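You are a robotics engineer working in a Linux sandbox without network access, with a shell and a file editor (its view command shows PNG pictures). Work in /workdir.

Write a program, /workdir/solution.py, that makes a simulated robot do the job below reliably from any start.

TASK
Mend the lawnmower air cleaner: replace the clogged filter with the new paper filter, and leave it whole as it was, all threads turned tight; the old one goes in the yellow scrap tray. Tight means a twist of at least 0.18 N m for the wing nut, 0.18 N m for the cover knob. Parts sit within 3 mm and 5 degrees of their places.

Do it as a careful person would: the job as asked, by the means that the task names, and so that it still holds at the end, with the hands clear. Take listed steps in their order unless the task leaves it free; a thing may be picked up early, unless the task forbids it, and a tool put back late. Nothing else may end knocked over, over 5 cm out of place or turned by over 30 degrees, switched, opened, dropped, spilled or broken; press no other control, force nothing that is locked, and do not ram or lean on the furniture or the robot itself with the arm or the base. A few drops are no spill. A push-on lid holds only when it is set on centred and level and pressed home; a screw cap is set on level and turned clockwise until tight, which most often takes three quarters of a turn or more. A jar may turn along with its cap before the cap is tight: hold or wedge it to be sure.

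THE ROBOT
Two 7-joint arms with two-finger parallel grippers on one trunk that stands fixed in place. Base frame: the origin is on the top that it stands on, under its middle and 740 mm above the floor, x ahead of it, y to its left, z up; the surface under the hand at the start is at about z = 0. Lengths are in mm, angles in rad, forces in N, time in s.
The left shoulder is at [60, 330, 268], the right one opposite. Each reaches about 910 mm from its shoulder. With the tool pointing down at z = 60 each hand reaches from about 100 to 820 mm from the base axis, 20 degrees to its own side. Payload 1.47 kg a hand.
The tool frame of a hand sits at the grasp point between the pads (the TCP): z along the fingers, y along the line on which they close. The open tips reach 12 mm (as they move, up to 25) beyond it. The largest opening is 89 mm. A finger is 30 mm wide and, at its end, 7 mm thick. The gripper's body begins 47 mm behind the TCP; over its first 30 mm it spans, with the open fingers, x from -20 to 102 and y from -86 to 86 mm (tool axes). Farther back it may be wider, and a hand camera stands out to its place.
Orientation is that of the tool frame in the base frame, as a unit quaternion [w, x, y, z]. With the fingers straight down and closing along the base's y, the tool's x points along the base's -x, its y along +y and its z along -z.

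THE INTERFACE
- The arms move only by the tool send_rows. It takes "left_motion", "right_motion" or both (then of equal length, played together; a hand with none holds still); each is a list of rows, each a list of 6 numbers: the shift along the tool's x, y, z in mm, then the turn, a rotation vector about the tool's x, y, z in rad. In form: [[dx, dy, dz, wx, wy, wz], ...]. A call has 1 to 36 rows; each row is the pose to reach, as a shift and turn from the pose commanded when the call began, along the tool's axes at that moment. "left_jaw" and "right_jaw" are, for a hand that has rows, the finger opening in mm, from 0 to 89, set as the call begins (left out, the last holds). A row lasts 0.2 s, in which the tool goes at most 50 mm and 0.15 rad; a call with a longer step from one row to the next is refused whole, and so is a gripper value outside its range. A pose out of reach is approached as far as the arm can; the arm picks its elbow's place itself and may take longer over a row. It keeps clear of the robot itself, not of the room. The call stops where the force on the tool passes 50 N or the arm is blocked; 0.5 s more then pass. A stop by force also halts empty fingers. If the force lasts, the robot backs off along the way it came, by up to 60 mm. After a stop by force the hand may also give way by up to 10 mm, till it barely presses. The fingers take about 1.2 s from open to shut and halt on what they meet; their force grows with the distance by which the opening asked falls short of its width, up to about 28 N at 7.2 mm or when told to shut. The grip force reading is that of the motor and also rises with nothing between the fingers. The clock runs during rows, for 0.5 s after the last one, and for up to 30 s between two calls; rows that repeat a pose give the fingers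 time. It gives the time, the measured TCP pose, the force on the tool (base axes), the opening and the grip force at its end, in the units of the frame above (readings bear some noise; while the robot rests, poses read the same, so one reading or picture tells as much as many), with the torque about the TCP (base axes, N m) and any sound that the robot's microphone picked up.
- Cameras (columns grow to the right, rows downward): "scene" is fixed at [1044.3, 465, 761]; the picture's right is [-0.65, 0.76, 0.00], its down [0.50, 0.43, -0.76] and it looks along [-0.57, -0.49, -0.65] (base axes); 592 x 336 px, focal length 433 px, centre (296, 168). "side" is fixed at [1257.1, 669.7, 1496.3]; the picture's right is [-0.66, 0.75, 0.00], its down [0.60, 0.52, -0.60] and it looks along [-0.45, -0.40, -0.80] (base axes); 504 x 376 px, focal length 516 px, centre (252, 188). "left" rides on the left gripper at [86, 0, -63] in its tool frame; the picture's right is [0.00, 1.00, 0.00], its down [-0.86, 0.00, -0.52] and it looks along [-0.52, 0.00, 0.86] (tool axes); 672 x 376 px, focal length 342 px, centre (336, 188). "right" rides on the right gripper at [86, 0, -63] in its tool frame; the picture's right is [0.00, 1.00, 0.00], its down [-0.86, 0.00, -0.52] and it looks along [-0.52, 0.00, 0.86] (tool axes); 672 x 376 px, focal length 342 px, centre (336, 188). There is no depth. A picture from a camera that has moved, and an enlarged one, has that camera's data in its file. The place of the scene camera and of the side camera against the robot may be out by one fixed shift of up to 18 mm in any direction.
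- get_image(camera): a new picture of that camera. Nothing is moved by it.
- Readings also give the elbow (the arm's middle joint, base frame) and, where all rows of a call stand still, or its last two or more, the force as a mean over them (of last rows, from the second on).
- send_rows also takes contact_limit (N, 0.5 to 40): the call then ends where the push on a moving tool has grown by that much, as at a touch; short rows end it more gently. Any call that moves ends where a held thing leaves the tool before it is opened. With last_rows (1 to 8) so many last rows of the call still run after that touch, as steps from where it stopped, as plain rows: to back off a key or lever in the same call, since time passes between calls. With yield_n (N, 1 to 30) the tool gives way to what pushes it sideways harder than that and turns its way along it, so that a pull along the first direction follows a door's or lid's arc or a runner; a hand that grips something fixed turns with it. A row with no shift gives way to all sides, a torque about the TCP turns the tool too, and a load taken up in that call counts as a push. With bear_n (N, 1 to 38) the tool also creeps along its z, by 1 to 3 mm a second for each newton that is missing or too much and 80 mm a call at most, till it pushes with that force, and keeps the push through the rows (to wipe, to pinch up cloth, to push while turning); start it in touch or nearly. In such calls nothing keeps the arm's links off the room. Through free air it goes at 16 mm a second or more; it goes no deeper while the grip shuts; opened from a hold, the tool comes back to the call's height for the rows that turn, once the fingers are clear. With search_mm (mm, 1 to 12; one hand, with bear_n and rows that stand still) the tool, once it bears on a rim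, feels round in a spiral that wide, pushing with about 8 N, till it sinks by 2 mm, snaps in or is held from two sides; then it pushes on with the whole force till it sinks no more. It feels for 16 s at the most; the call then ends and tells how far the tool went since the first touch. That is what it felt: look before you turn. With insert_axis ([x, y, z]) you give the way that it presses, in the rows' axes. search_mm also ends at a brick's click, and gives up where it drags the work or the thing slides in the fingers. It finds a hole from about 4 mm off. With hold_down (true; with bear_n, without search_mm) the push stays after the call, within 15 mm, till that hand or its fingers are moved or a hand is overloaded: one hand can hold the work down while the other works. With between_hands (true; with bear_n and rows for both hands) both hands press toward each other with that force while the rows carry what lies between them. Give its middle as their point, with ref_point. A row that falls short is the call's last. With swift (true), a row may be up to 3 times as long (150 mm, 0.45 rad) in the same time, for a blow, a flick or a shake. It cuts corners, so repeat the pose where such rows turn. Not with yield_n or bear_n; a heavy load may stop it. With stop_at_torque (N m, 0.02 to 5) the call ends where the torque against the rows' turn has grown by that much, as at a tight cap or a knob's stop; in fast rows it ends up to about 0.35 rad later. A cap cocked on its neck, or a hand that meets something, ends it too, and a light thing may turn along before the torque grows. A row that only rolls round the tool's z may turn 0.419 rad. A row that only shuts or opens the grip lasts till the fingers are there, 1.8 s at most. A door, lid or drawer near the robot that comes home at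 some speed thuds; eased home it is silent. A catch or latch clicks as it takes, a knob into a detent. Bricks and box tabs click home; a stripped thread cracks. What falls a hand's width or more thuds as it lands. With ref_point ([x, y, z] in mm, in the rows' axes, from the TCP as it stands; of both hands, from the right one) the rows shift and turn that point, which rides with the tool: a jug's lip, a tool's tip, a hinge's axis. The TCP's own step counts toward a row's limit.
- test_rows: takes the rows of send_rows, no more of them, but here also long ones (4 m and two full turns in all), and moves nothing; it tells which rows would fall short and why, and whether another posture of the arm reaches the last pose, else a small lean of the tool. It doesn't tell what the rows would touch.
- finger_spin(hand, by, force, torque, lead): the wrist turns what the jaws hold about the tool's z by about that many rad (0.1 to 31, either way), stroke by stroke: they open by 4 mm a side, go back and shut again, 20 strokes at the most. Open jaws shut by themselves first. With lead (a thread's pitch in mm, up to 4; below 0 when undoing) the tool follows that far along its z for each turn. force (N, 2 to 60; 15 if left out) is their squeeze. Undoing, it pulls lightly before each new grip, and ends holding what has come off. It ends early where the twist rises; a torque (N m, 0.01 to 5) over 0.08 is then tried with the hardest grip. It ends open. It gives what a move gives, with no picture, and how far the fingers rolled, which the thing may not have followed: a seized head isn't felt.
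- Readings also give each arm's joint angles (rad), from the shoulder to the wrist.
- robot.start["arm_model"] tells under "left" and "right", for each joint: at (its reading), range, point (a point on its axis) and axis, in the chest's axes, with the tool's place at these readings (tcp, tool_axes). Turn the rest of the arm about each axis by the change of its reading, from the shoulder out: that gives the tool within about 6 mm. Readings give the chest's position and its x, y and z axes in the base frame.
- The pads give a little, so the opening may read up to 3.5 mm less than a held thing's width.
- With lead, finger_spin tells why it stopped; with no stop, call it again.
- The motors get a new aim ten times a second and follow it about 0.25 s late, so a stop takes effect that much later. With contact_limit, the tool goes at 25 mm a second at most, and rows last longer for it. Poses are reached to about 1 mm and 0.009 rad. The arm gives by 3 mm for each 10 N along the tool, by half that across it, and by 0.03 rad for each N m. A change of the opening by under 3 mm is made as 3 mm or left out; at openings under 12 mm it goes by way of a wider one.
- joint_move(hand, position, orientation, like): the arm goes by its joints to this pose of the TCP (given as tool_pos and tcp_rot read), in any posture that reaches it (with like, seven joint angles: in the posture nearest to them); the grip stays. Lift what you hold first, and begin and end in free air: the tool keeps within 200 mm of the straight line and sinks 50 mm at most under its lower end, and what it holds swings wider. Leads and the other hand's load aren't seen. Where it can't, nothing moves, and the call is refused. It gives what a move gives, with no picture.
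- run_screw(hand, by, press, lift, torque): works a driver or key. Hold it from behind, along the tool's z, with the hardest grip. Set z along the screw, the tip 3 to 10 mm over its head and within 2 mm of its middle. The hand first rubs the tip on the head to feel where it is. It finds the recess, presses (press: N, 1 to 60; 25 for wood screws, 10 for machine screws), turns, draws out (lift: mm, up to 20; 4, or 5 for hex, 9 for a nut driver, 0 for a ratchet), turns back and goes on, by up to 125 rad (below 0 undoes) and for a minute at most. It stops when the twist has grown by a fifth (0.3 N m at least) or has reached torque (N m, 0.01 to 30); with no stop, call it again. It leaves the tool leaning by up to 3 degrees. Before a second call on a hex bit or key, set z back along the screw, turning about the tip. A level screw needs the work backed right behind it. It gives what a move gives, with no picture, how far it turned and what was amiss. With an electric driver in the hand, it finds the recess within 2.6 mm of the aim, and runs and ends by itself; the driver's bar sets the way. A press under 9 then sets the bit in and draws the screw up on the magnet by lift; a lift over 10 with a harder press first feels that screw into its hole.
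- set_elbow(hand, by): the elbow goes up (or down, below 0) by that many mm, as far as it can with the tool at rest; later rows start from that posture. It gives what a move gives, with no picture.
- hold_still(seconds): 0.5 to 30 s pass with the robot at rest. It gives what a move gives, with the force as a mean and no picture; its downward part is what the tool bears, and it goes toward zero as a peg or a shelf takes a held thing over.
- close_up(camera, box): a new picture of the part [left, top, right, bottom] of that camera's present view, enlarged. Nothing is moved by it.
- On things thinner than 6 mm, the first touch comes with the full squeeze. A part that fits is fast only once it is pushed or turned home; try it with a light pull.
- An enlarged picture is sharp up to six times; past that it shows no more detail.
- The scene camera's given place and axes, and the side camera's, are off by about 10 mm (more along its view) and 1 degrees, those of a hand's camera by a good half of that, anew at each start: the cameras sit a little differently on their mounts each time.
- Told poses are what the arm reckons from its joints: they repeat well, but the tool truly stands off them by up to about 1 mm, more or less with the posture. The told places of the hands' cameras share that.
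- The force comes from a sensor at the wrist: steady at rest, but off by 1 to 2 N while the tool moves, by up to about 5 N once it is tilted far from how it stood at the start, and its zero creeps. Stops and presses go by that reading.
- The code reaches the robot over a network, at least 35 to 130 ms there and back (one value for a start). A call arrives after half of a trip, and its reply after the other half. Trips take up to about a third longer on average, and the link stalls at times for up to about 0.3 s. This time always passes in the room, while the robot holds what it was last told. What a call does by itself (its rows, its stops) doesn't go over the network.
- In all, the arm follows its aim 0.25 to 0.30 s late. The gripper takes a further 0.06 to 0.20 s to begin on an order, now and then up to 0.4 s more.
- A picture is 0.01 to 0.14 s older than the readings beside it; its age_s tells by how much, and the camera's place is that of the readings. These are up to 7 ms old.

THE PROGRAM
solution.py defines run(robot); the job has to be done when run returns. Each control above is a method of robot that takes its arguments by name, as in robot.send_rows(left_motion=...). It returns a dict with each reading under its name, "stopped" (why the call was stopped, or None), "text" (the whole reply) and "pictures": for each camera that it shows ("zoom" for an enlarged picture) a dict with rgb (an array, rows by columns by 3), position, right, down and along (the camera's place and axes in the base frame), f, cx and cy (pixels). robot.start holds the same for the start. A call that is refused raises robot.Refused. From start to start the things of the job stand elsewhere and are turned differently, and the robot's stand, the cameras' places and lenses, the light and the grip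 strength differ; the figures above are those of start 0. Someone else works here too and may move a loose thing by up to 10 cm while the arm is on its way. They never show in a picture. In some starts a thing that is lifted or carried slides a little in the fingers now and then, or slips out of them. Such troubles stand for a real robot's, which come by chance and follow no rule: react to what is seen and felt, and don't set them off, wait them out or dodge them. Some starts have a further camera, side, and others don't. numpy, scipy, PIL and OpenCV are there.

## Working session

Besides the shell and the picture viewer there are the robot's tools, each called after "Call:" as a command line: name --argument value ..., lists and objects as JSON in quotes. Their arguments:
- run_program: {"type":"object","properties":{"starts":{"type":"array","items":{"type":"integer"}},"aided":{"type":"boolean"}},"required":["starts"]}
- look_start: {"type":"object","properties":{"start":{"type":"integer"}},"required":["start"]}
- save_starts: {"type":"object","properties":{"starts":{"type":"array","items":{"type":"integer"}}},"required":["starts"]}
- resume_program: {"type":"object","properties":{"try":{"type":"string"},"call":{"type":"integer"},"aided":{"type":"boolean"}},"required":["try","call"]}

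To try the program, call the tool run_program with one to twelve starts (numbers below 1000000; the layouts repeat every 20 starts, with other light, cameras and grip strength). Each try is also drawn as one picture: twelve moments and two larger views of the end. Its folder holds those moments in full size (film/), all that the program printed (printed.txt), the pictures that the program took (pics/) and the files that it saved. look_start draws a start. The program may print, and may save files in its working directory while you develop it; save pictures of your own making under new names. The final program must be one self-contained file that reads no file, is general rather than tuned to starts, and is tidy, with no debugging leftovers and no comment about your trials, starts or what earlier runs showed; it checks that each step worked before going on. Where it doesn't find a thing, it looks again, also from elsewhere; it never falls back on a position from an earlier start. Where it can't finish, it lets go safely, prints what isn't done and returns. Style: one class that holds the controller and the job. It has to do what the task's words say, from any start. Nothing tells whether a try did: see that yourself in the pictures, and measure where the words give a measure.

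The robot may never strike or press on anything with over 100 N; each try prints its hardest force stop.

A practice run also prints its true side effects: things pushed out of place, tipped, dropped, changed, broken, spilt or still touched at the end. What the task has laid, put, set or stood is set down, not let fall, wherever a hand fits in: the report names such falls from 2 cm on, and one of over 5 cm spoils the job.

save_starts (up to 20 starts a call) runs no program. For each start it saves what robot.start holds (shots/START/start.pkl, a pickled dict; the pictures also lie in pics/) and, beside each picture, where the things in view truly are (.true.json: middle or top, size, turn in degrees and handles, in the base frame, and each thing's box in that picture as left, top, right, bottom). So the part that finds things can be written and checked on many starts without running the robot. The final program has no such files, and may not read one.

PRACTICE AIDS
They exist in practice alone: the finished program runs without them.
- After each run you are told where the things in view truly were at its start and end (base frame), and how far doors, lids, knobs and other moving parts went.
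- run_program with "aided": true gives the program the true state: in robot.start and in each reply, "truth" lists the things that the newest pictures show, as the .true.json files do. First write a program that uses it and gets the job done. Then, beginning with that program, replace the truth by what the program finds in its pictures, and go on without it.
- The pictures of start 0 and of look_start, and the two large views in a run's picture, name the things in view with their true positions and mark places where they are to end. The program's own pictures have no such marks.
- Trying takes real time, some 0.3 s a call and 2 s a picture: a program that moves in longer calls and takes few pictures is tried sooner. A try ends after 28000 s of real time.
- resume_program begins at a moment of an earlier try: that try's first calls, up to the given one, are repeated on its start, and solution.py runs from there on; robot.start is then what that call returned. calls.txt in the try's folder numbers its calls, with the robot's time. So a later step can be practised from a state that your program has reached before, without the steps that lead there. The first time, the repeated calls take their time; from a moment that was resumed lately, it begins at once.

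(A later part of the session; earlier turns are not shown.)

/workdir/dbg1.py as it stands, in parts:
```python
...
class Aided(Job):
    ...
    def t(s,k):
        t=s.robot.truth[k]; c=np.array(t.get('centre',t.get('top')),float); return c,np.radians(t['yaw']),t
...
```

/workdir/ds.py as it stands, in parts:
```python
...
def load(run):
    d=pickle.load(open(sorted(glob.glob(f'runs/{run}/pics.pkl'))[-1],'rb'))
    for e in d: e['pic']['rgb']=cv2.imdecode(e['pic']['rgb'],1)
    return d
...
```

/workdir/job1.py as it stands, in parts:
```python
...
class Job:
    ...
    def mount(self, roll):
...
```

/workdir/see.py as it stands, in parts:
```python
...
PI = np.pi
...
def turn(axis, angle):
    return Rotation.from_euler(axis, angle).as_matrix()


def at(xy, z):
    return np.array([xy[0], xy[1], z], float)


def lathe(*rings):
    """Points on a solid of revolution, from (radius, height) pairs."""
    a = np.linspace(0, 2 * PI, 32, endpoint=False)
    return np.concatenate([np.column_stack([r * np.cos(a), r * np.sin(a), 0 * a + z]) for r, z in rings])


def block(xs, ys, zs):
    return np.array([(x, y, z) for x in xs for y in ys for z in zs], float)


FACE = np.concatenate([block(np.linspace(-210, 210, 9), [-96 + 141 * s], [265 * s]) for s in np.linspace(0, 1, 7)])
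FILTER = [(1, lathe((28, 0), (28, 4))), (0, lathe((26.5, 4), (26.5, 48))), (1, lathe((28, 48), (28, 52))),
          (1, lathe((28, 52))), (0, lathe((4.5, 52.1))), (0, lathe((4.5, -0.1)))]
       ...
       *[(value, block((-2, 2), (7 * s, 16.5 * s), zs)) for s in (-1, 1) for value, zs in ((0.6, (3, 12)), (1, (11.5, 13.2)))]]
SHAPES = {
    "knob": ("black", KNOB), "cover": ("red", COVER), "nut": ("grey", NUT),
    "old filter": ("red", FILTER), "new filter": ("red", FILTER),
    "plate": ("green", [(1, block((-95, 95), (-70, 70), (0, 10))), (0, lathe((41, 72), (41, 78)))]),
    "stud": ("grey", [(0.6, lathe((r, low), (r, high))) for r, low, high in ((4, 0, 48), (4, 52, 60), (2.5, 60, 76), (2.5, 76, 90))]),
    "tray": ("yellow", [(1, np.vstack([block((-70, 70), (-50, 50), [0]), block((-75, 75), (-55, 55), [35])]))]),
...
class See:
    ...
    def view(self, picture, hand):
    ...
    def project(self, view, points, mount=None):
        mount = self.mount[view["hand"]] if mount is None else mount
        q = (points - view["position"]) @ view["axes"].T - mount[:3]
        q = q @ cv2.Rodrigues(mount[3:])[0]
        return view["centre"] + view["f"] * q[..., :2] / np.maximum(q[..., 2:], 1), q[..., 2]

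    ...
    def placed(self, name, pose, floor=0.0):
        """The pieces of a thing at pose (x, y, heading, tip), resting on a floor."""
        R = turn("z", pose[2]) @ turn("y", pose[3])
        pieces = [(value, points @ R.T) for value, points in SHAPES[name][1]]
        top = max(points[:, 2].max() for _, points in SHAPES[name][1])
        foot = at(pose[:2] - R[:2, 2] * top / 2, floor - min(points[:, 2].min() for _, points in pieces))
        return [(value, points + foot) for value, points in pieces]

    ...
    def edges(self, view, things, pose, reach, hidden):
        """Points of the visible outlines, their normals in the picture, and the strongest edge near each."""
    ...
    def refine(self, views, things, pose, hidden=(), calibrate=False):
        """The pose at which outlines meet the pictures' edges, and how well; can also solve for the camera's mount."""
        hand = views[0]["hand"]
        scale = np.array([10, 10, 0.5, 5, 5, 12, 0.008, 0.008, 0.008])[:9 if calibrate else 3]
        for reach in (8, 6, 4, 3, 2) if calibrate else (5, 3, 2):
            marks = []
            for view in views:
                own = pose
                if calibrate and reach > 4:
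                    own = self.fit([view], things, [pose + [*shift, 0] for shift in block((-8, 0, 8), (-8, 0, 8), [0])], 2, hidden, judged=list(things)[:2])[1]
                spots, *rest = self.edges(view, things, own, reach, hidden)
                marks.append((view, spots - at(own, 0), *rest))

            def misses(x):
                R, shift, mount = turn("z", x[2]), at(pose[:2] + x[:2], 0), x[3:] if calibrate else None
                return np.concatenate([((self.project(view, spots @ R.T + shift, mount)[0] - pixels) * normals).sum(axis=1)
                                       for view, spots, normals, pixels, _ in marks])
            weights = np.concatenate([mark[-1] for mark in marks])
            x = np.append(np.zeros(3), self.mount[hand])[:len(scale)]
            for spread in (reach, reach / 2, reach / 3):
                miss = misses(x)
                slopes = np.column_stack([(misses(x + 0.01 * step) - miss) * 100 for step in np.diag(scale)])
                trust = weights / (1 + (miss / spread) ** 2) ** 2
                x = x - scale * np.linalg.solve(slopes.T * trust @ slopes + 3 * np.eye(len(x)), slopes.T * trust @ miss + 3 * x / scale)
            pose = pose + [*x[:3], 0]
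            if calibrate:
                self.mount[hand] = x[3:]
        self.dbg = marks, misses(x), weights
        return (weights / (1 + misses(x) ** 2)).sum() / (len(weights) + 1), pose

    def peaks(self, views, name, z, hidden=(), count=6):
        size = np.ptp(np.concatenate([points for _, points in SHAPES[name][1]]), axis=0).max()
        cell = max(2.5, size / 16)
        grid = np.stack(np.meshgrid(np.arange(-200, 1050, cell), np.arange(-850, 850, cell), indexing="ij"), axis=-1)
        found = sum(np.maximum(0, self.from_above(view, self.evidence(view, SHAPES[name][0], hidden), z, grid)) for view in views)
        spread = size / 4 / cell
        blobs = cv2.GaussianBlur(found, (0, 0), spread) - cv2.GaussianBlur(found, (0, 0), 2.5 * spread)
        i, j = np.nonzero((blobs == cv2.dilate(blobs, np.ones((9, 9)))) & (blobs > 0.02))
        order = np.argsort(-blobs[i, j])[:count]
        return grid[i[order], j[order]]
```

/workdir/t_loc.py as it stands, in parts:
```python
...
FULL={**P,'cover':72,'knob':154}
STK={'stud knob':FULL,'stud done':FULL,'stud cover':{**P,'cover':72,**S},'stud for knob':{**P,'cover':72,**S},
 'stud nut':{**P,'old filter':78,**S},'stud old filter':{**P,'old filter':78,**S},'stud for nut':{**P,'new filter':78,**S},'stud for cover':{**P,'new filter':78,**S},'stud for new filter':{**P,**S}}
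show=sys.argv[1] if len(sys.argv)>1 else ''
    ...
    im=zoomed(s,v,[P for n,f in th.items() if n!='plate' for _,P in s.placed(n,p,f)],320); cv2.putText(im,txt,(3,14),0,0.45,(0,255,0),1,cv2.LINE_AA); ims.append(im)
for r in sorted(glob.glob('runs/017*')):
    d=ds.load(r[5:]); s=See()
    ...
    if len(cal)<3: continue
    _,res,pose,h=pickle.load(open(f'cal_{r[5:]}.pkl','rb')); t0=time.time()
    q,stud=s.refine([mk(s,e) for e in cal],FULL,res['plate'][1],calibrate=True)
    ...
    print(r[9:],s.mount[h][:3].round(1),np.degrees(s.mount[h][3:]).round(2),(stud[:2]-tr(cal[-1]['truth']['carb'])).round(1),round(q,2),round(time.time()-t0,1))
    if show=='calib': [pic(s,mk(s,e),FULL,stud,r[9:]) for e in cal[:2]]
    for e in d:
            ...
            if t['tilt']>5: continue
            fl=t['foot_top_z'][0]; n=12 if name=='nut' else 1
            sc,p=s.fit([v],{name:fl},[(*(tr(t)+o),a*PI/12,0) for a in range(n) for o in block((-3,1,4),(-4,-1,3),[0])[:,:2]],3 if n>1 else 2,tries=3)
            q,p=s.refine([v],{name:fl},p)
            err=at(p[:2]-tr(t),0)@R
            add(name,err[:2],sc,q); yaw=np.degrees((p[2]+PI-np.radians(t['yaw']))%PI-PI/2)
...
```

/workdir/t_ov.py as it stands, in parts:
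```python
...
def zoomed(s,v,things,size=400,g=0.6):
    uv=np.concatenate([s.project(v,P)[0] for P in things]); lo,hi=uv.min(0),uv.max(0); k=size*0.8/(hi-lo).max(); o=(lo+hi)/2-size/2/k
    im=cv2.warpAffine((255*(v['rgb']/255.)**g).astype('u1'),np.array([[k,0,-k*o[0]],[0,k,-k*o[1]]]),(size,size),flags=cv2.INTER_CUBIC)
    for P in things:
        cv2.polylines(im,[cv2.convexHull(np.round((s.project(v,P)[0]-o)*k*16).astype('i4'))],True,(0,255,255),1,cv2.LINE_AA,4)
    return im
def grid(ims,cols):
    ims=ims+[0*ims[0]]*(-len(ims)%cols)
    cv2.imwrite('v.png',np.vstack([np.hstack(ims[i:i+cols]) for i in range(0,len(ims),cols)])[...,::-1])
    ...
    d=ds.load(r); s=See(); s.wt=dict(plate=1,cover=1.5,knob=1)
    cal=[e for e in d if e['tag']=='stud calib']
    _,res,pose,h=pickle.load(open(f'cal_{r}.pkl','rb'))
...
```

View /workdir/v.png

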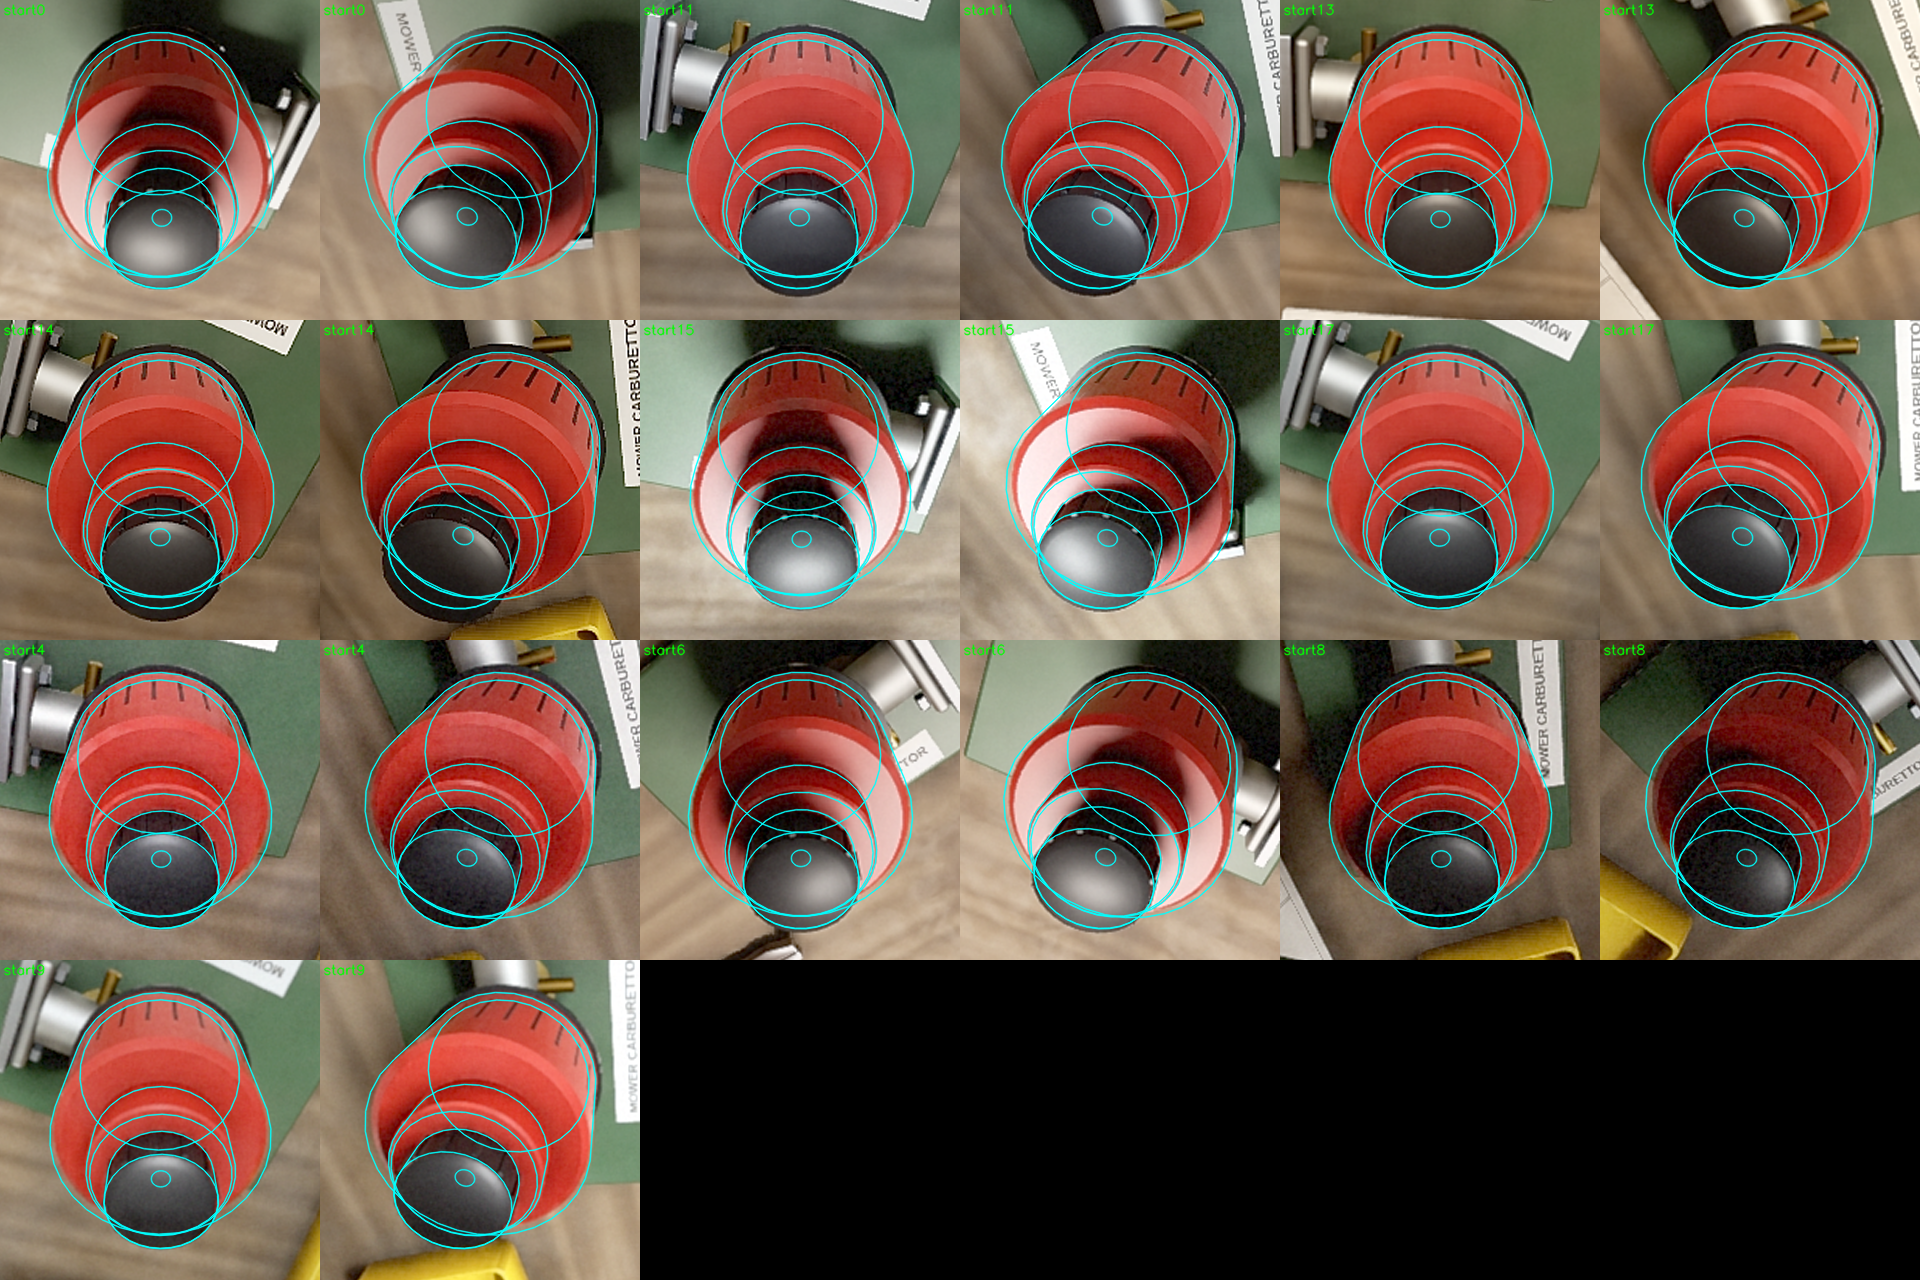

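```bash
cd /workdir && cat > t_bun.py <<'E'
from t_ov import *
import see
from scipy.sparse import lil_matrix
TH=dict(cr0=38.2,cr=38.2,cz=61,cr2=35.5,cz2=64,nr=23.8,nz=80.5,nr2=22.5,ch=3,kr=16.6,kz=14,fr=28,fz=4,fz2=48,pr=26.5,fh=4.5,px=95,py=70,pz=10,br=41,bz=72,bz2=78,ur=8,uz=7,uh=4.2,wx=2,wy=16.5,wz=13.2,wy0=7)
def shapes(t):
    g=lambda k:t[k]; t=type('T',(),t)
    F=[(1, lathe((t.fr, 0), (t.fr, t.fz))), (0, lathe((t.pr, t.fz), (t.pr, t.fz2))), (1, lathe((t.fr, t.fz2), (t.fr, 52))),(1, lathe((t.fr, 52))), (0, lathe((t.fh, 52.1)))]
    C=[(1, lathe((t.cr0, 0), (t.cr, t.cz), (t.cr2, t.cz2))),(1, lathe((t.cr2, t.cz2))), (1, lathe((t.nr, t.cz2), (t.nr, t.nz), (t.nr2, 82))),(1, lathe((t.nr2, 82))), (0, lathe((t.ch, 82.1)))]
    K=[(1, lathe((t.kr, 0), (t.kr, t.kz))), (1, lathe((t.kr, t.kz), (10, 17.5), (3, 19)))]
    N=[(0.6, lathe((t.ur, 0), (t.ur, t.uz))), (1, lathe((t.ur, t.uz))), (0.3, lathe((t.uh, t.uz+.1))),*[(value, block((-t.wx, t.wx), (t.wy0 * s, t.wy * s), zs)) for s in (-1, 1) for value, zs in ((0.6, (3, 12)), (1, (11.5, t.wz)))]]
    P=[(1, block((-t.px, t.px), (-t.py, t.py), (0, t.pz))), (0, lathe((t.br, t.bz), (t.br, t.bz2)))]
    return {'old filter':F,'new filter':F,'cover':C,'knob':K,'nut':N,'plate':P,'stud':SHAPES['stud'][1]}
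def setshapes(t):
    for k,v in shapes(t).items(): SHAPES[k]=(SHAPES[k][0],v)
P={'plate':0}; S={'stud':78}; FULL={**P,'cover':72,'knob':154}
STK={'stud calib':FULL,'stud knob':FULL,'stud cover':{**P,'cover':72,**S},'stud old filter':{**P,'old filter':78,**S}}
def marks(s,view,things,pose,reach):
    pcs=[(n,i,pts) for n,f in things.items() for i,(_,pts) in enumerate(s.placed(n,pose,f))]
    spots,normals,pix,w=s.edges(view,things,pose,reach,())
    # owner by support function match
    uv0=s.project(view,spots)[0]; best=np.full(len(w),9.); own=np.zeros(len(w),int); sign=np.ones(len(w))
    for j,(n,i,pts) in enumerate(pcs):
        uv=s.project(view,pts)[0]; hull=cv2.convexHull(uv.astype('f4'))
        d=np.array([abs(cv2.pointPolygonTest(hull,(float(a),float(b)),True)) for a,b in uv0])
        m=d<best-1e-3; best[m]=d[m]; own[m]=j; sign[m]=np.sign(((uv0-uv.mean(0))*normals).sum(1))[m]
    return [(n,i,(normals*sign[:,None])[own==j],pix[own==j],w[own==j]) for j,(n,i,_) in enumerate(pcs) if (own==j).any()]
setshapes(TH); data=[]
for r in sorted(glob.glob('runs/017*')):
    d=ds.load(r[5:]); s=See(); cal=[e for e in d if e['tag']=='stud calib']
    if len(cal)<3: continue
    _,res,pose,h=pickle.load(open(f'cal_{r[5:]}.pkl','rb'))
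    q,stud=s.refine([mk(s,e) for e in cal],FULL,res['plate'][1],calibrate=True)
    q,stud=s.refine([mk(s,e) for e in cal],FULL,stud,calibrate=True)
    obs=[]
    for e in d:
        if e['hand']!=h: continue
        if e['tag'] in STK: obs.append([mk(s,e),STK[e['tag']],stud.copy(),stud[:2].copy(),0.3])
        elif e['tag'].startswith('locate'):
            name=e['tag'][7:]; t=e['truth'][name]
            if t['tilt']<5 and t['foot_top_z'][0]<1:
                off=stud[:2]-tr(cal[-1]['truth']['carb'])
                obs.append([mk(s,e),{name:0},np.array([*(tr(t)+off),np.radians(t['yaw'])-PI/2,0]),tr(t)+off,0.7])
    data.append(dict(r=r,s=s,h=h,obs=obs,lens=np.zeros(2)))
keys=list(TH); LENS=len(sys.argv)>1
def proj(D,view,pts,mount,lens):
    uv=D['s'].project(view,pts,mount)[0]-view['centre']; return view['centre']+uv*(1+lens[0]+lens[1]*(uv**2).sum(1,keepdims=True)/view['f']**2)
def res(D,o,mk_,sh,mount,pose,lens):
    R=turn('z',pose[2]); out=[]
    for n,i,nor,pix,w in mk_:
        uv=proj(D,o[0],sh[n][i][1]@R.T+at(pose,o[1][n]),mount,lens)
        out.append((uv@nor.T).max(0)-(pix*nor).sum(1))
    return np.concatenate(out)
for reach in (5,4,3,3,2,2):
    n=len(keys)+sum(8+3*len(D['obs']) for D in data); H=np.zeros((n,n)); g=np.zeros(n); sh=shapes(TH); shs=[shapes({**TH,k:TH[k]+0.05}) for k in keys]; c=len(keys); tot=[]
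    for D in data:
        c0=c; c+=8; m=D['s'].mount[D['h']]; pr=np.array([5,5,12,.008,.008,.008,.02 if LENS else 1e-6,.03 if LENS else 1e-6]); x0=np.append(m,D['lens'])
        H[c0:c0+8,c0:c0+8]+=np.diag(3/pr**2); g[c0:c0+8]+=3*x0/pr**2; D['c']=c0
        for o in D['obs']:
            M=marks(D['s'],o[0],o[1],o[2],reach); w=np.concatenate([x[4] for x in M]); r0=res(D,o,M,sh,m,o[2],D['lens'])
            J=[(res(D,o,M,s2,m,o[2],D['lens'])-r0)/0.05 for s2 in shs]
            for k,e in enumerate([.1,.1,.1,1e-4,1e-4,1e-4,1e-4,1e-4]):
                x=x0.copy(); x[k]+=e; J.append((res(D,o,M,sh,x[:6],o[2],x[6:])-r0)/e)
            for k,e in enumerate([.05,.05,1e-3]):
                p=o[2].copy(); p[k]+=e; J.append((res(D,o,M,sh,m,p,D['lens'])-r0)/e)
            J=np.array(J).T; W=w/(1+(r0/(reach/2.5))**2)**2; idx=np.r_[0:len(keys),c0:c0+8,c:c+3]
            H[np.ix_(idx,idx)]+=J.T*W@J; g[idx]+=J.T*W@r0; tot.append((w/(1+r0**2)).mean())
            H[c:c+3,c:c+3]+=np.diag([3/o[4]**2]*2+[300]); g[c:c+2]+=3*(o[2][:2]-o[3])/o[4]**2; o.append(c); c+=3
    H[:len(keys),:len(keys)]+=np.eye(len(keys))*20
    dx=-np.linalg.solve(H,g)
    for k,v in zip(keys,dx): TH[k]+=v
    setshapes(TH)
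    for D in data:
        D['s'].mount[D['h']]=D['s'].mount[D['h']]+dx[D['c']:D['c']+6]; D['lens']+=dx[D['c']+6:D['c']+8]
        for o in D['obs']: c=o.pop(); o[2][:3]+=dx[c:c+3]
        st=np.mean([o[2][:2] for o in D['obs'][:4]],0); sft=st-D['obs'][0][3]
        for o in D['obs']: o[3]=o[3]+sft
    print(reach,np.mean(tot).round(3))
print({k:round(float(v),2) for k,v in TH.items()})
ims=[]
for D in data:
    m=D['s'].mount[D['h']]; print(D['r'][9:],m[:3].round(1),np.degrees(m[3:]).round(2),D['lens'].round(4),np.array([o[2][:2]-o[3] for o in D['obs']]).round(1).tolist()[:9])
for D in data[3:5]+data[-1:]:
    seen=set()
    for o in D['obs']:
        k=tuple(o[1])
        if k not in seen and 'stud' not in k:
            seen.add(k); ims.append(zoomed(D['s'],o[0],[P for n,f in o[1].items() if n!='plate' for _,P in D['s'].placed(n,o[2],f)],380))
grid(ims,5); pickle.dump({D['r']:D['s'].mount for D in data},open('mounts.pkl','wb'))
E
time python3 t_bun.py lens | tail -12 | cut -c1-400; time python3 t_bun.py
```

```text
2 0.339
{'cr0': 38.18, 'cr': 38.05, 'cz': 58.98, 'cr2': 35.33, 'cz2': 62.82, 'nr': 24.18, 'nz': 79.93, 'nr2': 23.11, 'ch': 3.39, 'kr': 16.57, 'kz': 16.65, 'fr': 28.07, 'fz': 4.08, 'fz2': 46.19, 'pr': 26.96, 'fh': 4.36, 'px': 94.95, 'py': 69.26, 'pz': 9.64, 'br': 40.91, 'bz': 69.71, 'bz2': 76.01, 'ur': 8.07, 'uz': 6.7, 'uh': 4.19, 'wx': 1.69, 'wy': 16.39, 'wz': 12.6, 'wy0': 6.96}
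start0 [-3.6  1.4  0.8] [ 0.48 -0.3   0.12] [-0.0036 -0.0004] [[0.0, -0.0], [-0.2, -0.0], [0.0, 0.1], [0.1, -0.0], [0.0, -0.2], [-0.0, -0.4], [-0.0, 0.2], [-0.4, -0.6], [-0.2, 0.4]]
start11 [ 3.5 -1.2  5.1] [ 0.55 -0.26 -0.37] [0.0023 0.0009] [[0.1, 0.1], [0.0, -0.1], [-0.3, 0.1], [0.1, -0.0], [-0.1, -0.1], [-0.0, 0.1], [-0.0, 0.1], [1.0, -0.1], [-0.3, 0.2]]
start13 [ -0.    0.9 -16.2] [-0.1   0.03 -0.33] [-0.0039  0.0066] [[-0.1, -0.1], [0.0, -0.1], [0.1, -0.0], [0.0, 0.1], [-0.1, 0.0], [0.0, -0.1], [-0.1, 0.2]]
start14 [-0.4 -1.8  9.5] [-0.    0.09  0.09] [ 0.0044 -0.0044] [[-0.0, -0.1], [-0.1, -0.1], [-0.0, -0.1], [0.1, 0.2], [-0.2, 0.1], [0.3, -0.1], [-0.4, 0.1], [-0.5, 0.7], [-0.4, 0.3]]
start15 [-2.8 -4.5 -4.1] [0.21 0.07 0.34] [-0.0026  0.0027] [[0.1, 0.0], [-0.2, -0.1], [-0.0, 0.1], [0.1, -0.0], [-0.0, -0.0], [0.9, -0.1], [0.1, -0.0], [0.6, 0.4], [0.3, -0.5]]
start17 [ 2.1  1.7 -0.2] [-0.04  0.12 -0.32] [ 0.0055 -0.0002] [[0.0, 0.0], [-0.1, -0.1], [0.0, 0.1], [0.0, 0.0], [-0.1, 0.0], [-0.1, -0.3], [0.1, -0.0], [-0.9, -0.3]]
start4 [-3.3  0.  -8.7] [ 0.38 -0.04 -0.19] [ 0.0007 -0.0022] [[-0.0, -0.1], [0.0, -0.0], [-0.1, -0.1], [0.0, 0.2], [-0.1, -0.1], [-0.5, 0.4], [-0.2, 0.1], [-0.7, 0.4]]
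start6 [-0.6 -2.8 -0.3] [0.09 0.02 0.19] [-0.0037  0.003 ] [[-0.1, -0.0], [-0.0, 0.0], [0.0, 0.1], [0.1, -0.1], [0.0, -0.1], [-0.0, -0.3], [-0.1, -0.0], [-0.3, 0.8], [-0.1, -0.1]]
start8 [-3.5 -2.9 -4.3] [-0.35  0.03  0.1 ] [0.003  0.0011] [[-0.2, 0.1], [0.2, -0.0], [0.1, -0.0], [-0.1, -0.1], [-0.0, 0.2], [0.4, 0.2], [-0.0, -0.2]]
start9 [-0.7 -3.2 -1.1] [0.58 0.09 0.34] [-0.0015  0.0052] [[0.0, -0.1], [0.0, -0.1], [-0.0, 0.1], [-0.0, 0.1], [-0.0, -0.0], [-0.1, 0.1], [0.1, 0.2], [-0.9, -0.4], [0.2, 0.1]]
5 0.226
4 0.281
3 0.318
3 0.334
2 0.339
2 0.344
{'cr0': 38.19, 'cr': 38.05, 'cz': 58.97, 'cr2': 35.31, 'cz2': 62.75, 'nr': 24.17, 'nz': 79.98, 'nr2': 23.11, 'ch': 3.4, 'kr': 16.57, 'kz': 16.66, 'fr': 28.08, 'fz': 4.38, 'fz2': 46.18, 'pr': 26.85, 'fh': 4.37, 'px': 94.92, 'py': 69.26, 'pz': 9.63, 'br': 40.92, 'bz': 69.79, 'bz2': 75.97, 'ur': 8.08, 'uz': 6.71, 'uh': 4.19, 'wx': 1.7, 'wy': 16.38, 'wz': 12.62, 'wy0': 6.99}
start0 [-3.4  1.6  0.1] [ 0.55 -0.35  0.22] [-0. -0.] [[0.0, 0.0], [-0.1, -0.0], [-0.0, 0.1], [0.1, -0.0], [0.0, -0.1], [-0.1, -0.3], [-0.0, 0.1], [-0.4, -0.6], [-0.1, 0.5]]
start11 [ 3.1 -1.3  5.4] [ 0.53 -0.14 -0.53] [0. 0.] [[0.1, 0.1], [0.0, -0.1], [-0.2, 0.0], [0.1, -0.0], [-0.1, -0.0], [-0.1, 0.1], [-0.0, 0.1], [1.0, -0.1], [-0.4, 0.3]]
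start13 [  0.   1. -17.] [-0.05  0.01 -0.27] [-0. -0.] [[-0.1, -0.0], [0.0, -0.1], [0.0, 0.0], [-0.0, 0.1], [-0.1, -0.0], [0.0, -0.1], [-0.1, 0.2]]
start14 [-0.4 -2.  10.1] [-0.06  0.08  0.05] [0. 0.] [[-0.0, -0.1], [-0.1, -0.1], [-0.0, -0.1], [0.1, 0.2], [-0.2, 0.1], [0.3, -0.1], [-0.4, 0.1], [-0.5, 0.7], [-0.5, 0.3]]
start15 [-2.8 -4.4 -4.7] [0.23 0.06 0.39] [-0. -0.] [[0.1, 0.0], [-0.1, -0.1], [-0.1, 0.0], [0.1, -0.0], [-0.0, -0.0], [0.9, -0.1], [0.1, -0.0], [0.6, 0.4], [0.3, -0.5]]
start17 [2.1 1.6 0.8] [-0.09  0.09 -0.3 ] [0. 0.] [[0.0, 0.0], [-0.1, -0.1], [0.0, 0.1], [0.1, 0.0], [-0.0, 0.0], [-0.1, -0.3], [0.1, -0.0], [-0.9, -0.3]]
start4 [-3.3  0.1 -8.6] [ 0.39 -0.05 -0.2 ] [ 0. -0.] [[-0.0, -0.0], [0.1, -0.0], [-0.1, -0.1], [0.0, 0.1], [-0.2, -0.1], [-0.6, 0.4], [-0.2, 0.1], [-0.7, 0.4]]
start6 [-0.6 -2.8 -1.2] [0.08 0.02 0.15] [-0. -0.] [[-0.1, -0.0], [-0.0, 0.0], [0.0, 0.1], [0.1, -0.1], [0.0, -0.0], [0.0, -0.4], [-0.1, -0.0], [-0.3, 0.7], [-0.1, -0.1]]
start8 [-3.4 -3.2 -3.8] [-0.44 -0.01  0.1 ] [0. 0.] [[-0.2, 0.1], [0.2, -0.0], [0.1, -0.1], [-0.1, -0.1], [-0.0, 0.2], [0.4, 0.3], [0.0, -0.1]]
start9 [-1.  -3.3 -1.4] [0.55 0.16 0.16] [0. 0.] [[-0.0, -0.1], [0.1, -0.0], [0.0, 0.0], [-0.0, 0.1], [-0.1, -0.0], [-0.2, 0.0], [0.0, 0.2], [-1.0, -0.5], [0.1, 0.1]]
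real	0m30.468s
user	0m41.309s
sys	0m1.898s

real	0m29.024s
user	0m39.694s
sys	0m1.675s
```

View /workdir/v.png

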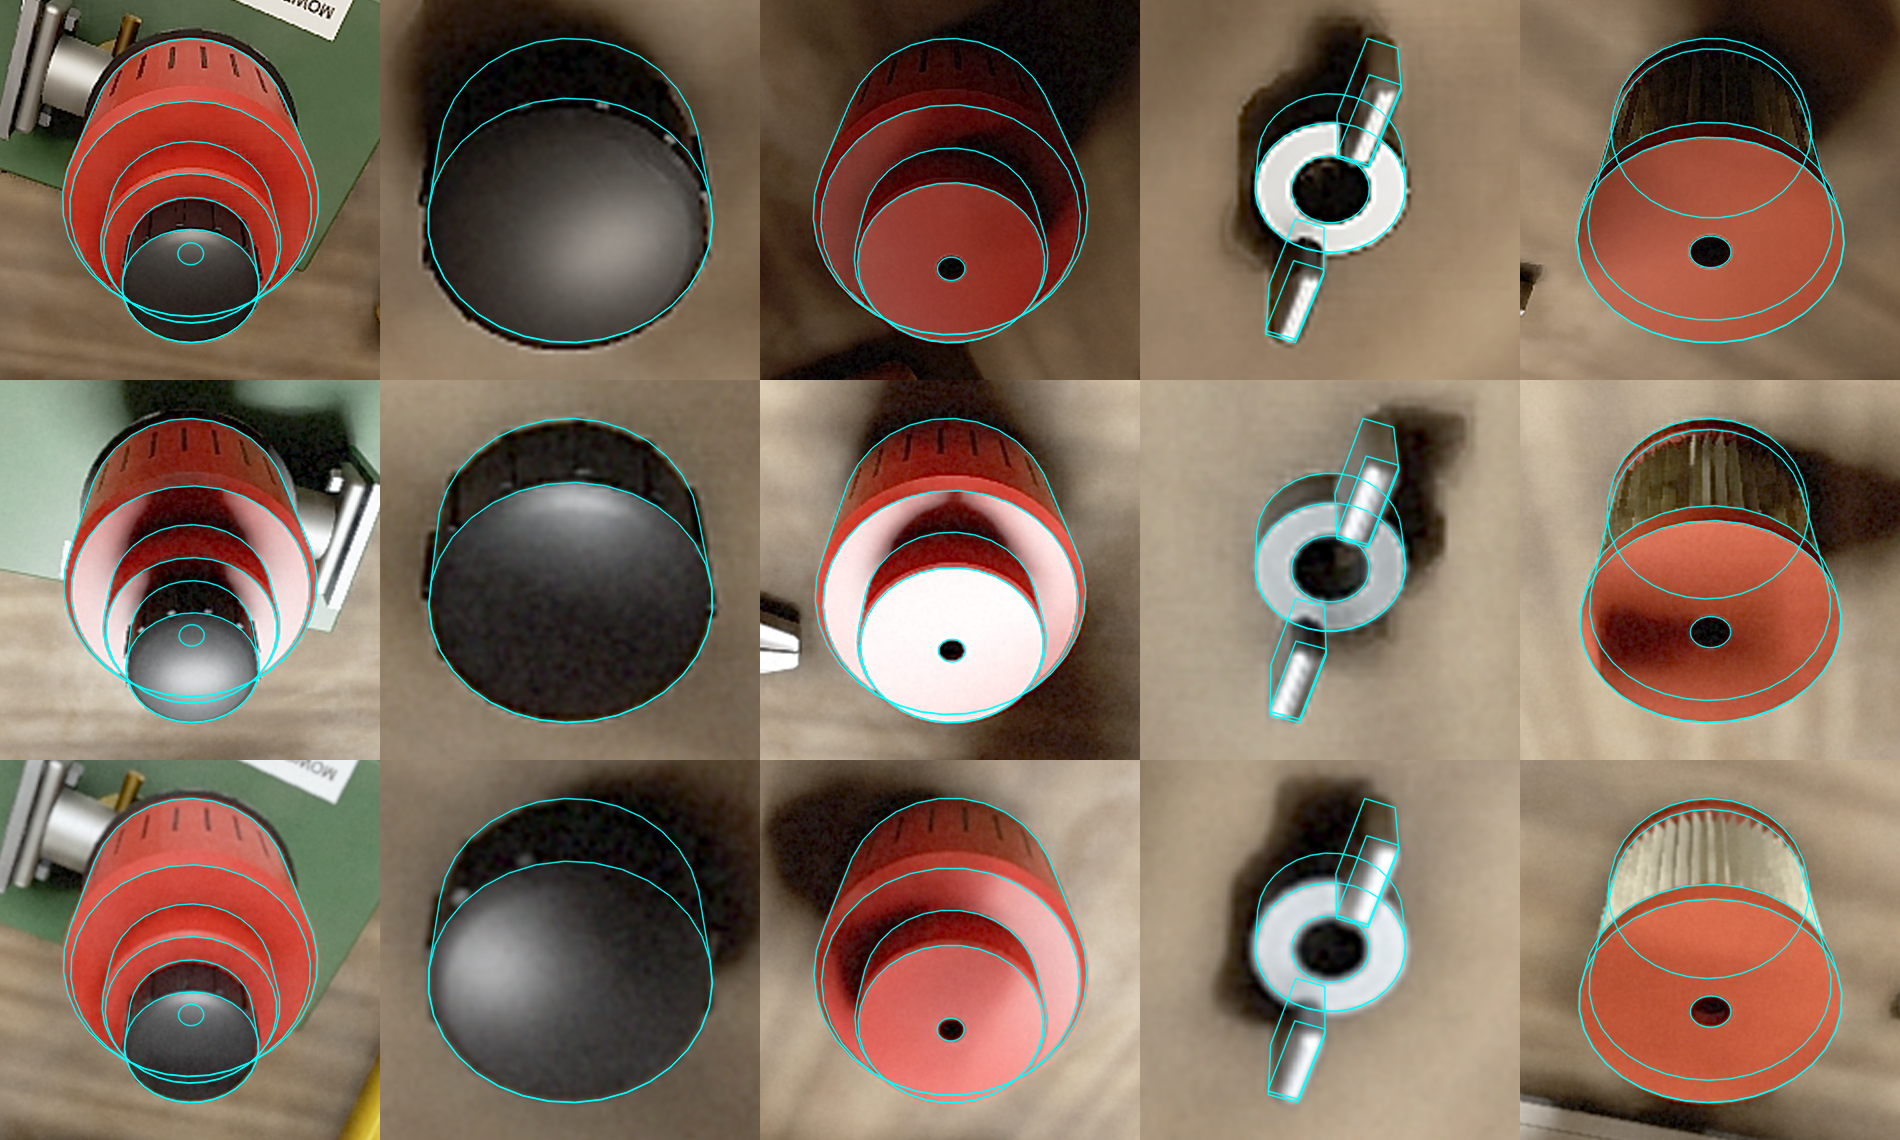

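```bash
cd /workdir && python3 - <<'E'
s=open('see.py').read()
a=s.index('FILTER = ['); b=s.index('SHAPES = {')
s=s[:a]+'''FILTER = [(1, lathe((28, 0), (28, 5))), (0, lathe((27, 5), (27, 46.2))), (1, lathe((28, 46.2), (28, 52))),
          (1, lathe((28, 52))), (0, lathe((4.4, 52.1))), (0, lathe((4.4, -0.1)))]
COVER = [(1, lathe((38.1, 0), (38.1, 59), (35.3, 62.8))), (1, lathe((35.3, 62.8))), (1, lathe((24.1, 62.8), (24.1, 80), (23.1, 82))),
         (1, lathe((23.1, 82))), (0, lathe((3.4, 82.1))), (0, lathe((35.5, -0.1)))]
KNOB = [(1, lathe((16.6, 0), (16.6, 16.7))), (1, lathe((16.6, 16.7), (3, 19)))]
NUT = [(0.6, lathe((8.1, 0), (8.1, 6.7))), (1, lathe((8.1, 6.7))), (0.3, lathe((4.2, 6.8))),
       *[(value, block((-1.7, 1.7), (7 * s, 16.4 * s), zs)) for s in (-1, 1) for value, zs in ((0.6, (3, 12)), (1, (11.5, 12.6)))]]
'''+s[b:]
s=s.replace('block((-95, 95), (-70, 70), (0, 10))), (0, lathe((41, 72), (41, 78)))','block((-95, 95), (-69.5, 69.5), (0, 9.6))), (0, lathe((41, 70), (41, 76)))')
s=s.replace('for reach in (8, 6, 4, 3, 2) if calibrate','for reach in (9, 9, 7, 5, 4, 3, 2, 2) if calibrate').replace('if calibrate and reach > 4','if calibrate and reach > 5')
s=s.replace('''    def peaks(''','''    def pinpoint(self, views, things, pose, hidden=()):
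        turns = (-0.3, 0, 0.3) if "nut" in things else [0]
        starts = [pose + [x, y, a, 0] for x, y in ((0, 0), (2.5, 0), (-2.5, 0), (0, 2.5), (0, -2.5)) for a in turns]
        return max((self.refine(views, things, start, hidden) for start in starts), key=lambda result: result[0])

    def peaks(''')
open('see.py','w').write(s)
s=open('t_loc.py').read()
s=s.replace('q,p=s.refine(','q,p=s.pinpoint(').replace("err=at(p[:2]-tr(t),0)@R","err=at(p[:2]-tr(t)-(stud[:2]-tr(cal[-1]['truth']['carb'])),0)@R")
s=s.replace("    if show=='calib'","""    if show=='conv':
        rng=np.random.default_rng(0); vs=[mk(s,e) for e in cal]; m0=s.mount[h].copy()
        for k in range(4):
            s.mount[h]=m0+rng.normal(size=6)*(7,7,14,.01,.01,.01); m1=s.mount[h]-m0; q,p=s.refine(vs,FULL,res['plate'][1]+[*rng.normal(size=2)*4,0,0],calibrate=True); print('     ',m1[:3].round(),(s.mount[h]-m0)[:3].round(1),(p-stud)[:2].round(2),round(q,2))
        continue
    if show=='calib'""")
open('t_loc.py','w').write(s)
E
python3 t_loc.py conv; python3 t_loc.py nut | tail -18
```

```text
start0 [-3.5  0.9 -0.5] [ 0.33 -0.34  0.24] [-0.5 -0.7] 0.33 0.9
      [ 1. -1.  9.] [-0.  0.  0.] [0.   0.01] 0.33
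      [-5. -9. -9.] [-0.  0.  0.] [0.   0.01] 0.33
      [-4. -2.  6.] [0. 0. 0.] [0.   0.01] 0.33
      [  6.   1. -10.] [-0.  0.  0.] [-0.  0.] 0.33
start11 [ 2.9 -1.7  5.5] [ 0.41 -0.08 -0.73] [-0.3  1. ] 0.35 0.8
      [ 1. -1.  9.] [0. 0. 0.] [-0.  0.] 0.35
      [-5. -9. -9.] [-0.  0.  0.] [-0. -0.] 0.35
      [-4. -2.  6.] [-0.  0.  0.] [ 0. -0.] 0.35
      [  6.   1. -10.] [0. 0. 0.] [0. 0.] 0.35
start13 [  0.4   1.1 -17.1] [-0.07 -0.04 -0.29] [1.7 0.5] 0.32 0.8
      [ 1. -1.  9.] [ 0. -0. -0.] [-0.   -0.02] 0.32
      [-5. -9. -9.] [ 0.  0. -0.] [ 0.01 -0.01] 0.32
      [-4. -2.  6.] [ 0.  0. -0.] [ 0.   -0.02] 0.32
      [  6.   1. -10.] [ 0. -0. -0.] [ 0.01 -0.01] 0.32
start14 [-0.4 -2.1 10.2] [-0.15  0.09  0.04] [-0.3 -0.9] 0.35 0.8
      [ 1. -1.  9.] [ 0. -0. -0.] [-0.   -0.01] 0.35
      [-5. -9. -9.] [ 0. -0. -0.] [ 0.   -0.01] 0.35
      [-4. -2.  6.] [ 0. -0. -0.] [ 0.   -0.01] 0.35
      [  6.   1. -10.] [ 0.  0. -0.] [-0.   -0.01] 0.35
start15 [-2.7 -4.9 -4.7] [0.13 0.05 0.53] [-0.9  0.6] 0.36 0.8
      [ 1. -1.  9.] [ 0. -0. -0.] [-0.   -0.01] 0.36
      [-5. -9. -9.] [-0.  0.  0.] [-0.01 -0.01] 0.36
      [-4. -2.  6.] [-0. -0. -0.] [-0.   -0.01] 0.36
      [  6.   1. -10.] [ 0.  0. -0.] [-0.   -0.01] 0.36
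start17 [2.  1.4 0.6] [-0.17  0.15 -0.39] [0.3 0.1] 0.34 0.8
      [ 1. -1.  9.] [ 0. -0. -0.] [-0. -0.] 0.34
      [-5. -9. -9.] [-0. -0. -0.] [-0.  0.] 0.34
      [-4. -2.  6.] [ 0. -0. -0.] [-0.01  0.  ] 0.34
      [  6.   1. -10.] [ 0. -0. -0.] [-0. -0.] 0.34
start4 [-3.   0.1 -8.8] [ 0.36 -0.13 -0.13] [ 0.3 -0.2] 0.34 0.8
      [ 1. -1.  9.] [-0.  0.  0.] [-0.    0.01] 0.34
      [-5. -9. -9.] [-0.  0.  0.] [0. 0.] 0.34
      [-4. -2.  6.] [-0.  0.  0.] [-0. -0.] 0.34
      [  6.   1. -10.] [-0. -0. -0.] [0.   0.01] 0.34
start6 [-0.9 -3.1 -1.1] [-0.    0.09  0.16] [ 0.4 -0.4] 0.33 0.8
      [ 1. -1.  9.] [-0. -0. -0.] [-0.    0.01] 0.33
      [-5. -9. -9.] [-0.  0.  0.] [-0.    0.02] 0.33
      [-4. -2.  6.] [-0.  0.  0.] [0.   0.01] 0.33
      [  6.   1. -10.] [-0. -0. -0.] [0.   0.01] 0.33
start8 [-3.2 -3.2 -3.6] [-0.45 -0.04  0.08] [-0.4  0.3] 0.29 0.9
      [ 1. -1.  9.] [0. 0. 0.] [0.01 0.  ] 0.29
      [-5. -9. -9.] [0. 0. 0.] [-0.01 -0.01] 0.29
      [-4. -2.  6.] [0. 0. 0.] [-0.01 -0.01] 0.29
      [  6.   1. -10.] [0. 0. 0.] [-0.01 -0.  ] 0.29
start9 [-0.4 -3.7 -1.6] [0.4  0.05 0.1 ] [0.1 0.5] 0.31 0.8
      [ 1. -1.  9.] [-0. -0. -0.] [0.01 0.01] 0.31
      [-5. -9. -9.] [-0.  -0.1  0. ] [-0.    0.02] 0.31
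      [-4. -2.  6.] [-0. -0.  0.] [-0.    0.01] 0.31
      [  6.   1. -10.] [-0.  -0.1 -0. ] [-0.  0.] 0.31
calib                  10 mean [0.04 0.09] sd [0.67 0.57] max [1.7 1. ] score 0.29 0.33 edge 0.29 0.33
start9 [-0.4 -3.7 -1.6] [0.4  0.05 0.1 ] [0.1 0.5] 0.31 0.8
calib                  10 mean [0.04 0.09] sd [0.67 0.57] max [1.7 1. ] score 0.29 0.33 edge 0.29 0.33
stud knob              10 mean [-0.03  0.14] sd [0.12 0.15] max [0.3 0.4] score 0.56 0.61 edge 0.29 0.31
knob                   15 mean [-0.36  0.12] sd [0.48 0.55] max [1.2 1.3] score 0.3 0.52 edge 0.31 0.4
stud cover             10 mean [-0.08  0.2 ] sd [0.22 0.28] max [0.4 0.8] score 0.63 0.67 edge 0.27 0.3
cover                  12 mean [0.04 0.1 ] sd [0.5  0.86] max [1.  1.4] score 0.35 0.72 edge 0.23 0.35
stud nut yaw           8 mean [0.15 0.  ] sd [0.5 0. ] max [0.8 0. ] score 0.28 0.32 edge 0.34 0.37
stud nut               8 mean [0.18 0.24] sd [0.2 0.2] max [0.4 0.7] score 0.48 0.52 edge 0.28 0.31
nut                    14 mean [0.09 0.04] sd [0.41 0.35] max [0.7 0.6] score 0.13 0.33 edge 0.31 0.39
nut yaw                14 mean [-0.44  0.  ] sd [1.36 0.  ] max [4.5 0. ] score 0.13 0.33 edge 0.31 0.39
stud old filter        6 mean [ 0.08 -0.03] sd [0.15 0.33] max [0.3 0.6] score 0.51 0.55 edge 0.29 0.33
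old filter             6 mean [0.15 0.19] sd [0.31 0.28] max [0.6 0.7] score 0.39 0.51 edge 0.36 0.44
new filter             12 mean [ 0.42 -0.2 ] sd [0.39 0.36] max [1.2 0.8] score 0.71 0.76 edge 0.37 0.43
stud for new filter    8 mean [-0.08  0.17] sd [0.31 0.37] max [0.6 0.7] score 0.26 0.32 edge 0.24 0.3
stud for nut           4 mean [-0.01  0.08] sd [0.53 0.19] max [0.8 0.3] score 0.54 0.57 edge 0.27 0.31
stud for cover         4 mean [-0.06  0.46] sd [0.42 0.13] max [0.6 0.6] score 0.46 0.47 edge 0.3 0.32
stud for knob          4 mean [-0.28 -0.34] sd [0.57 0.18] max [0.8 0.5] score 0.52 0.61 edge 0.24 0.3
stud done              3 mean [0.01 0.25] sd [0.18 0.3 ] max [0.2 0.6] score 0.57 0.6 edge 0.28 0.3
```

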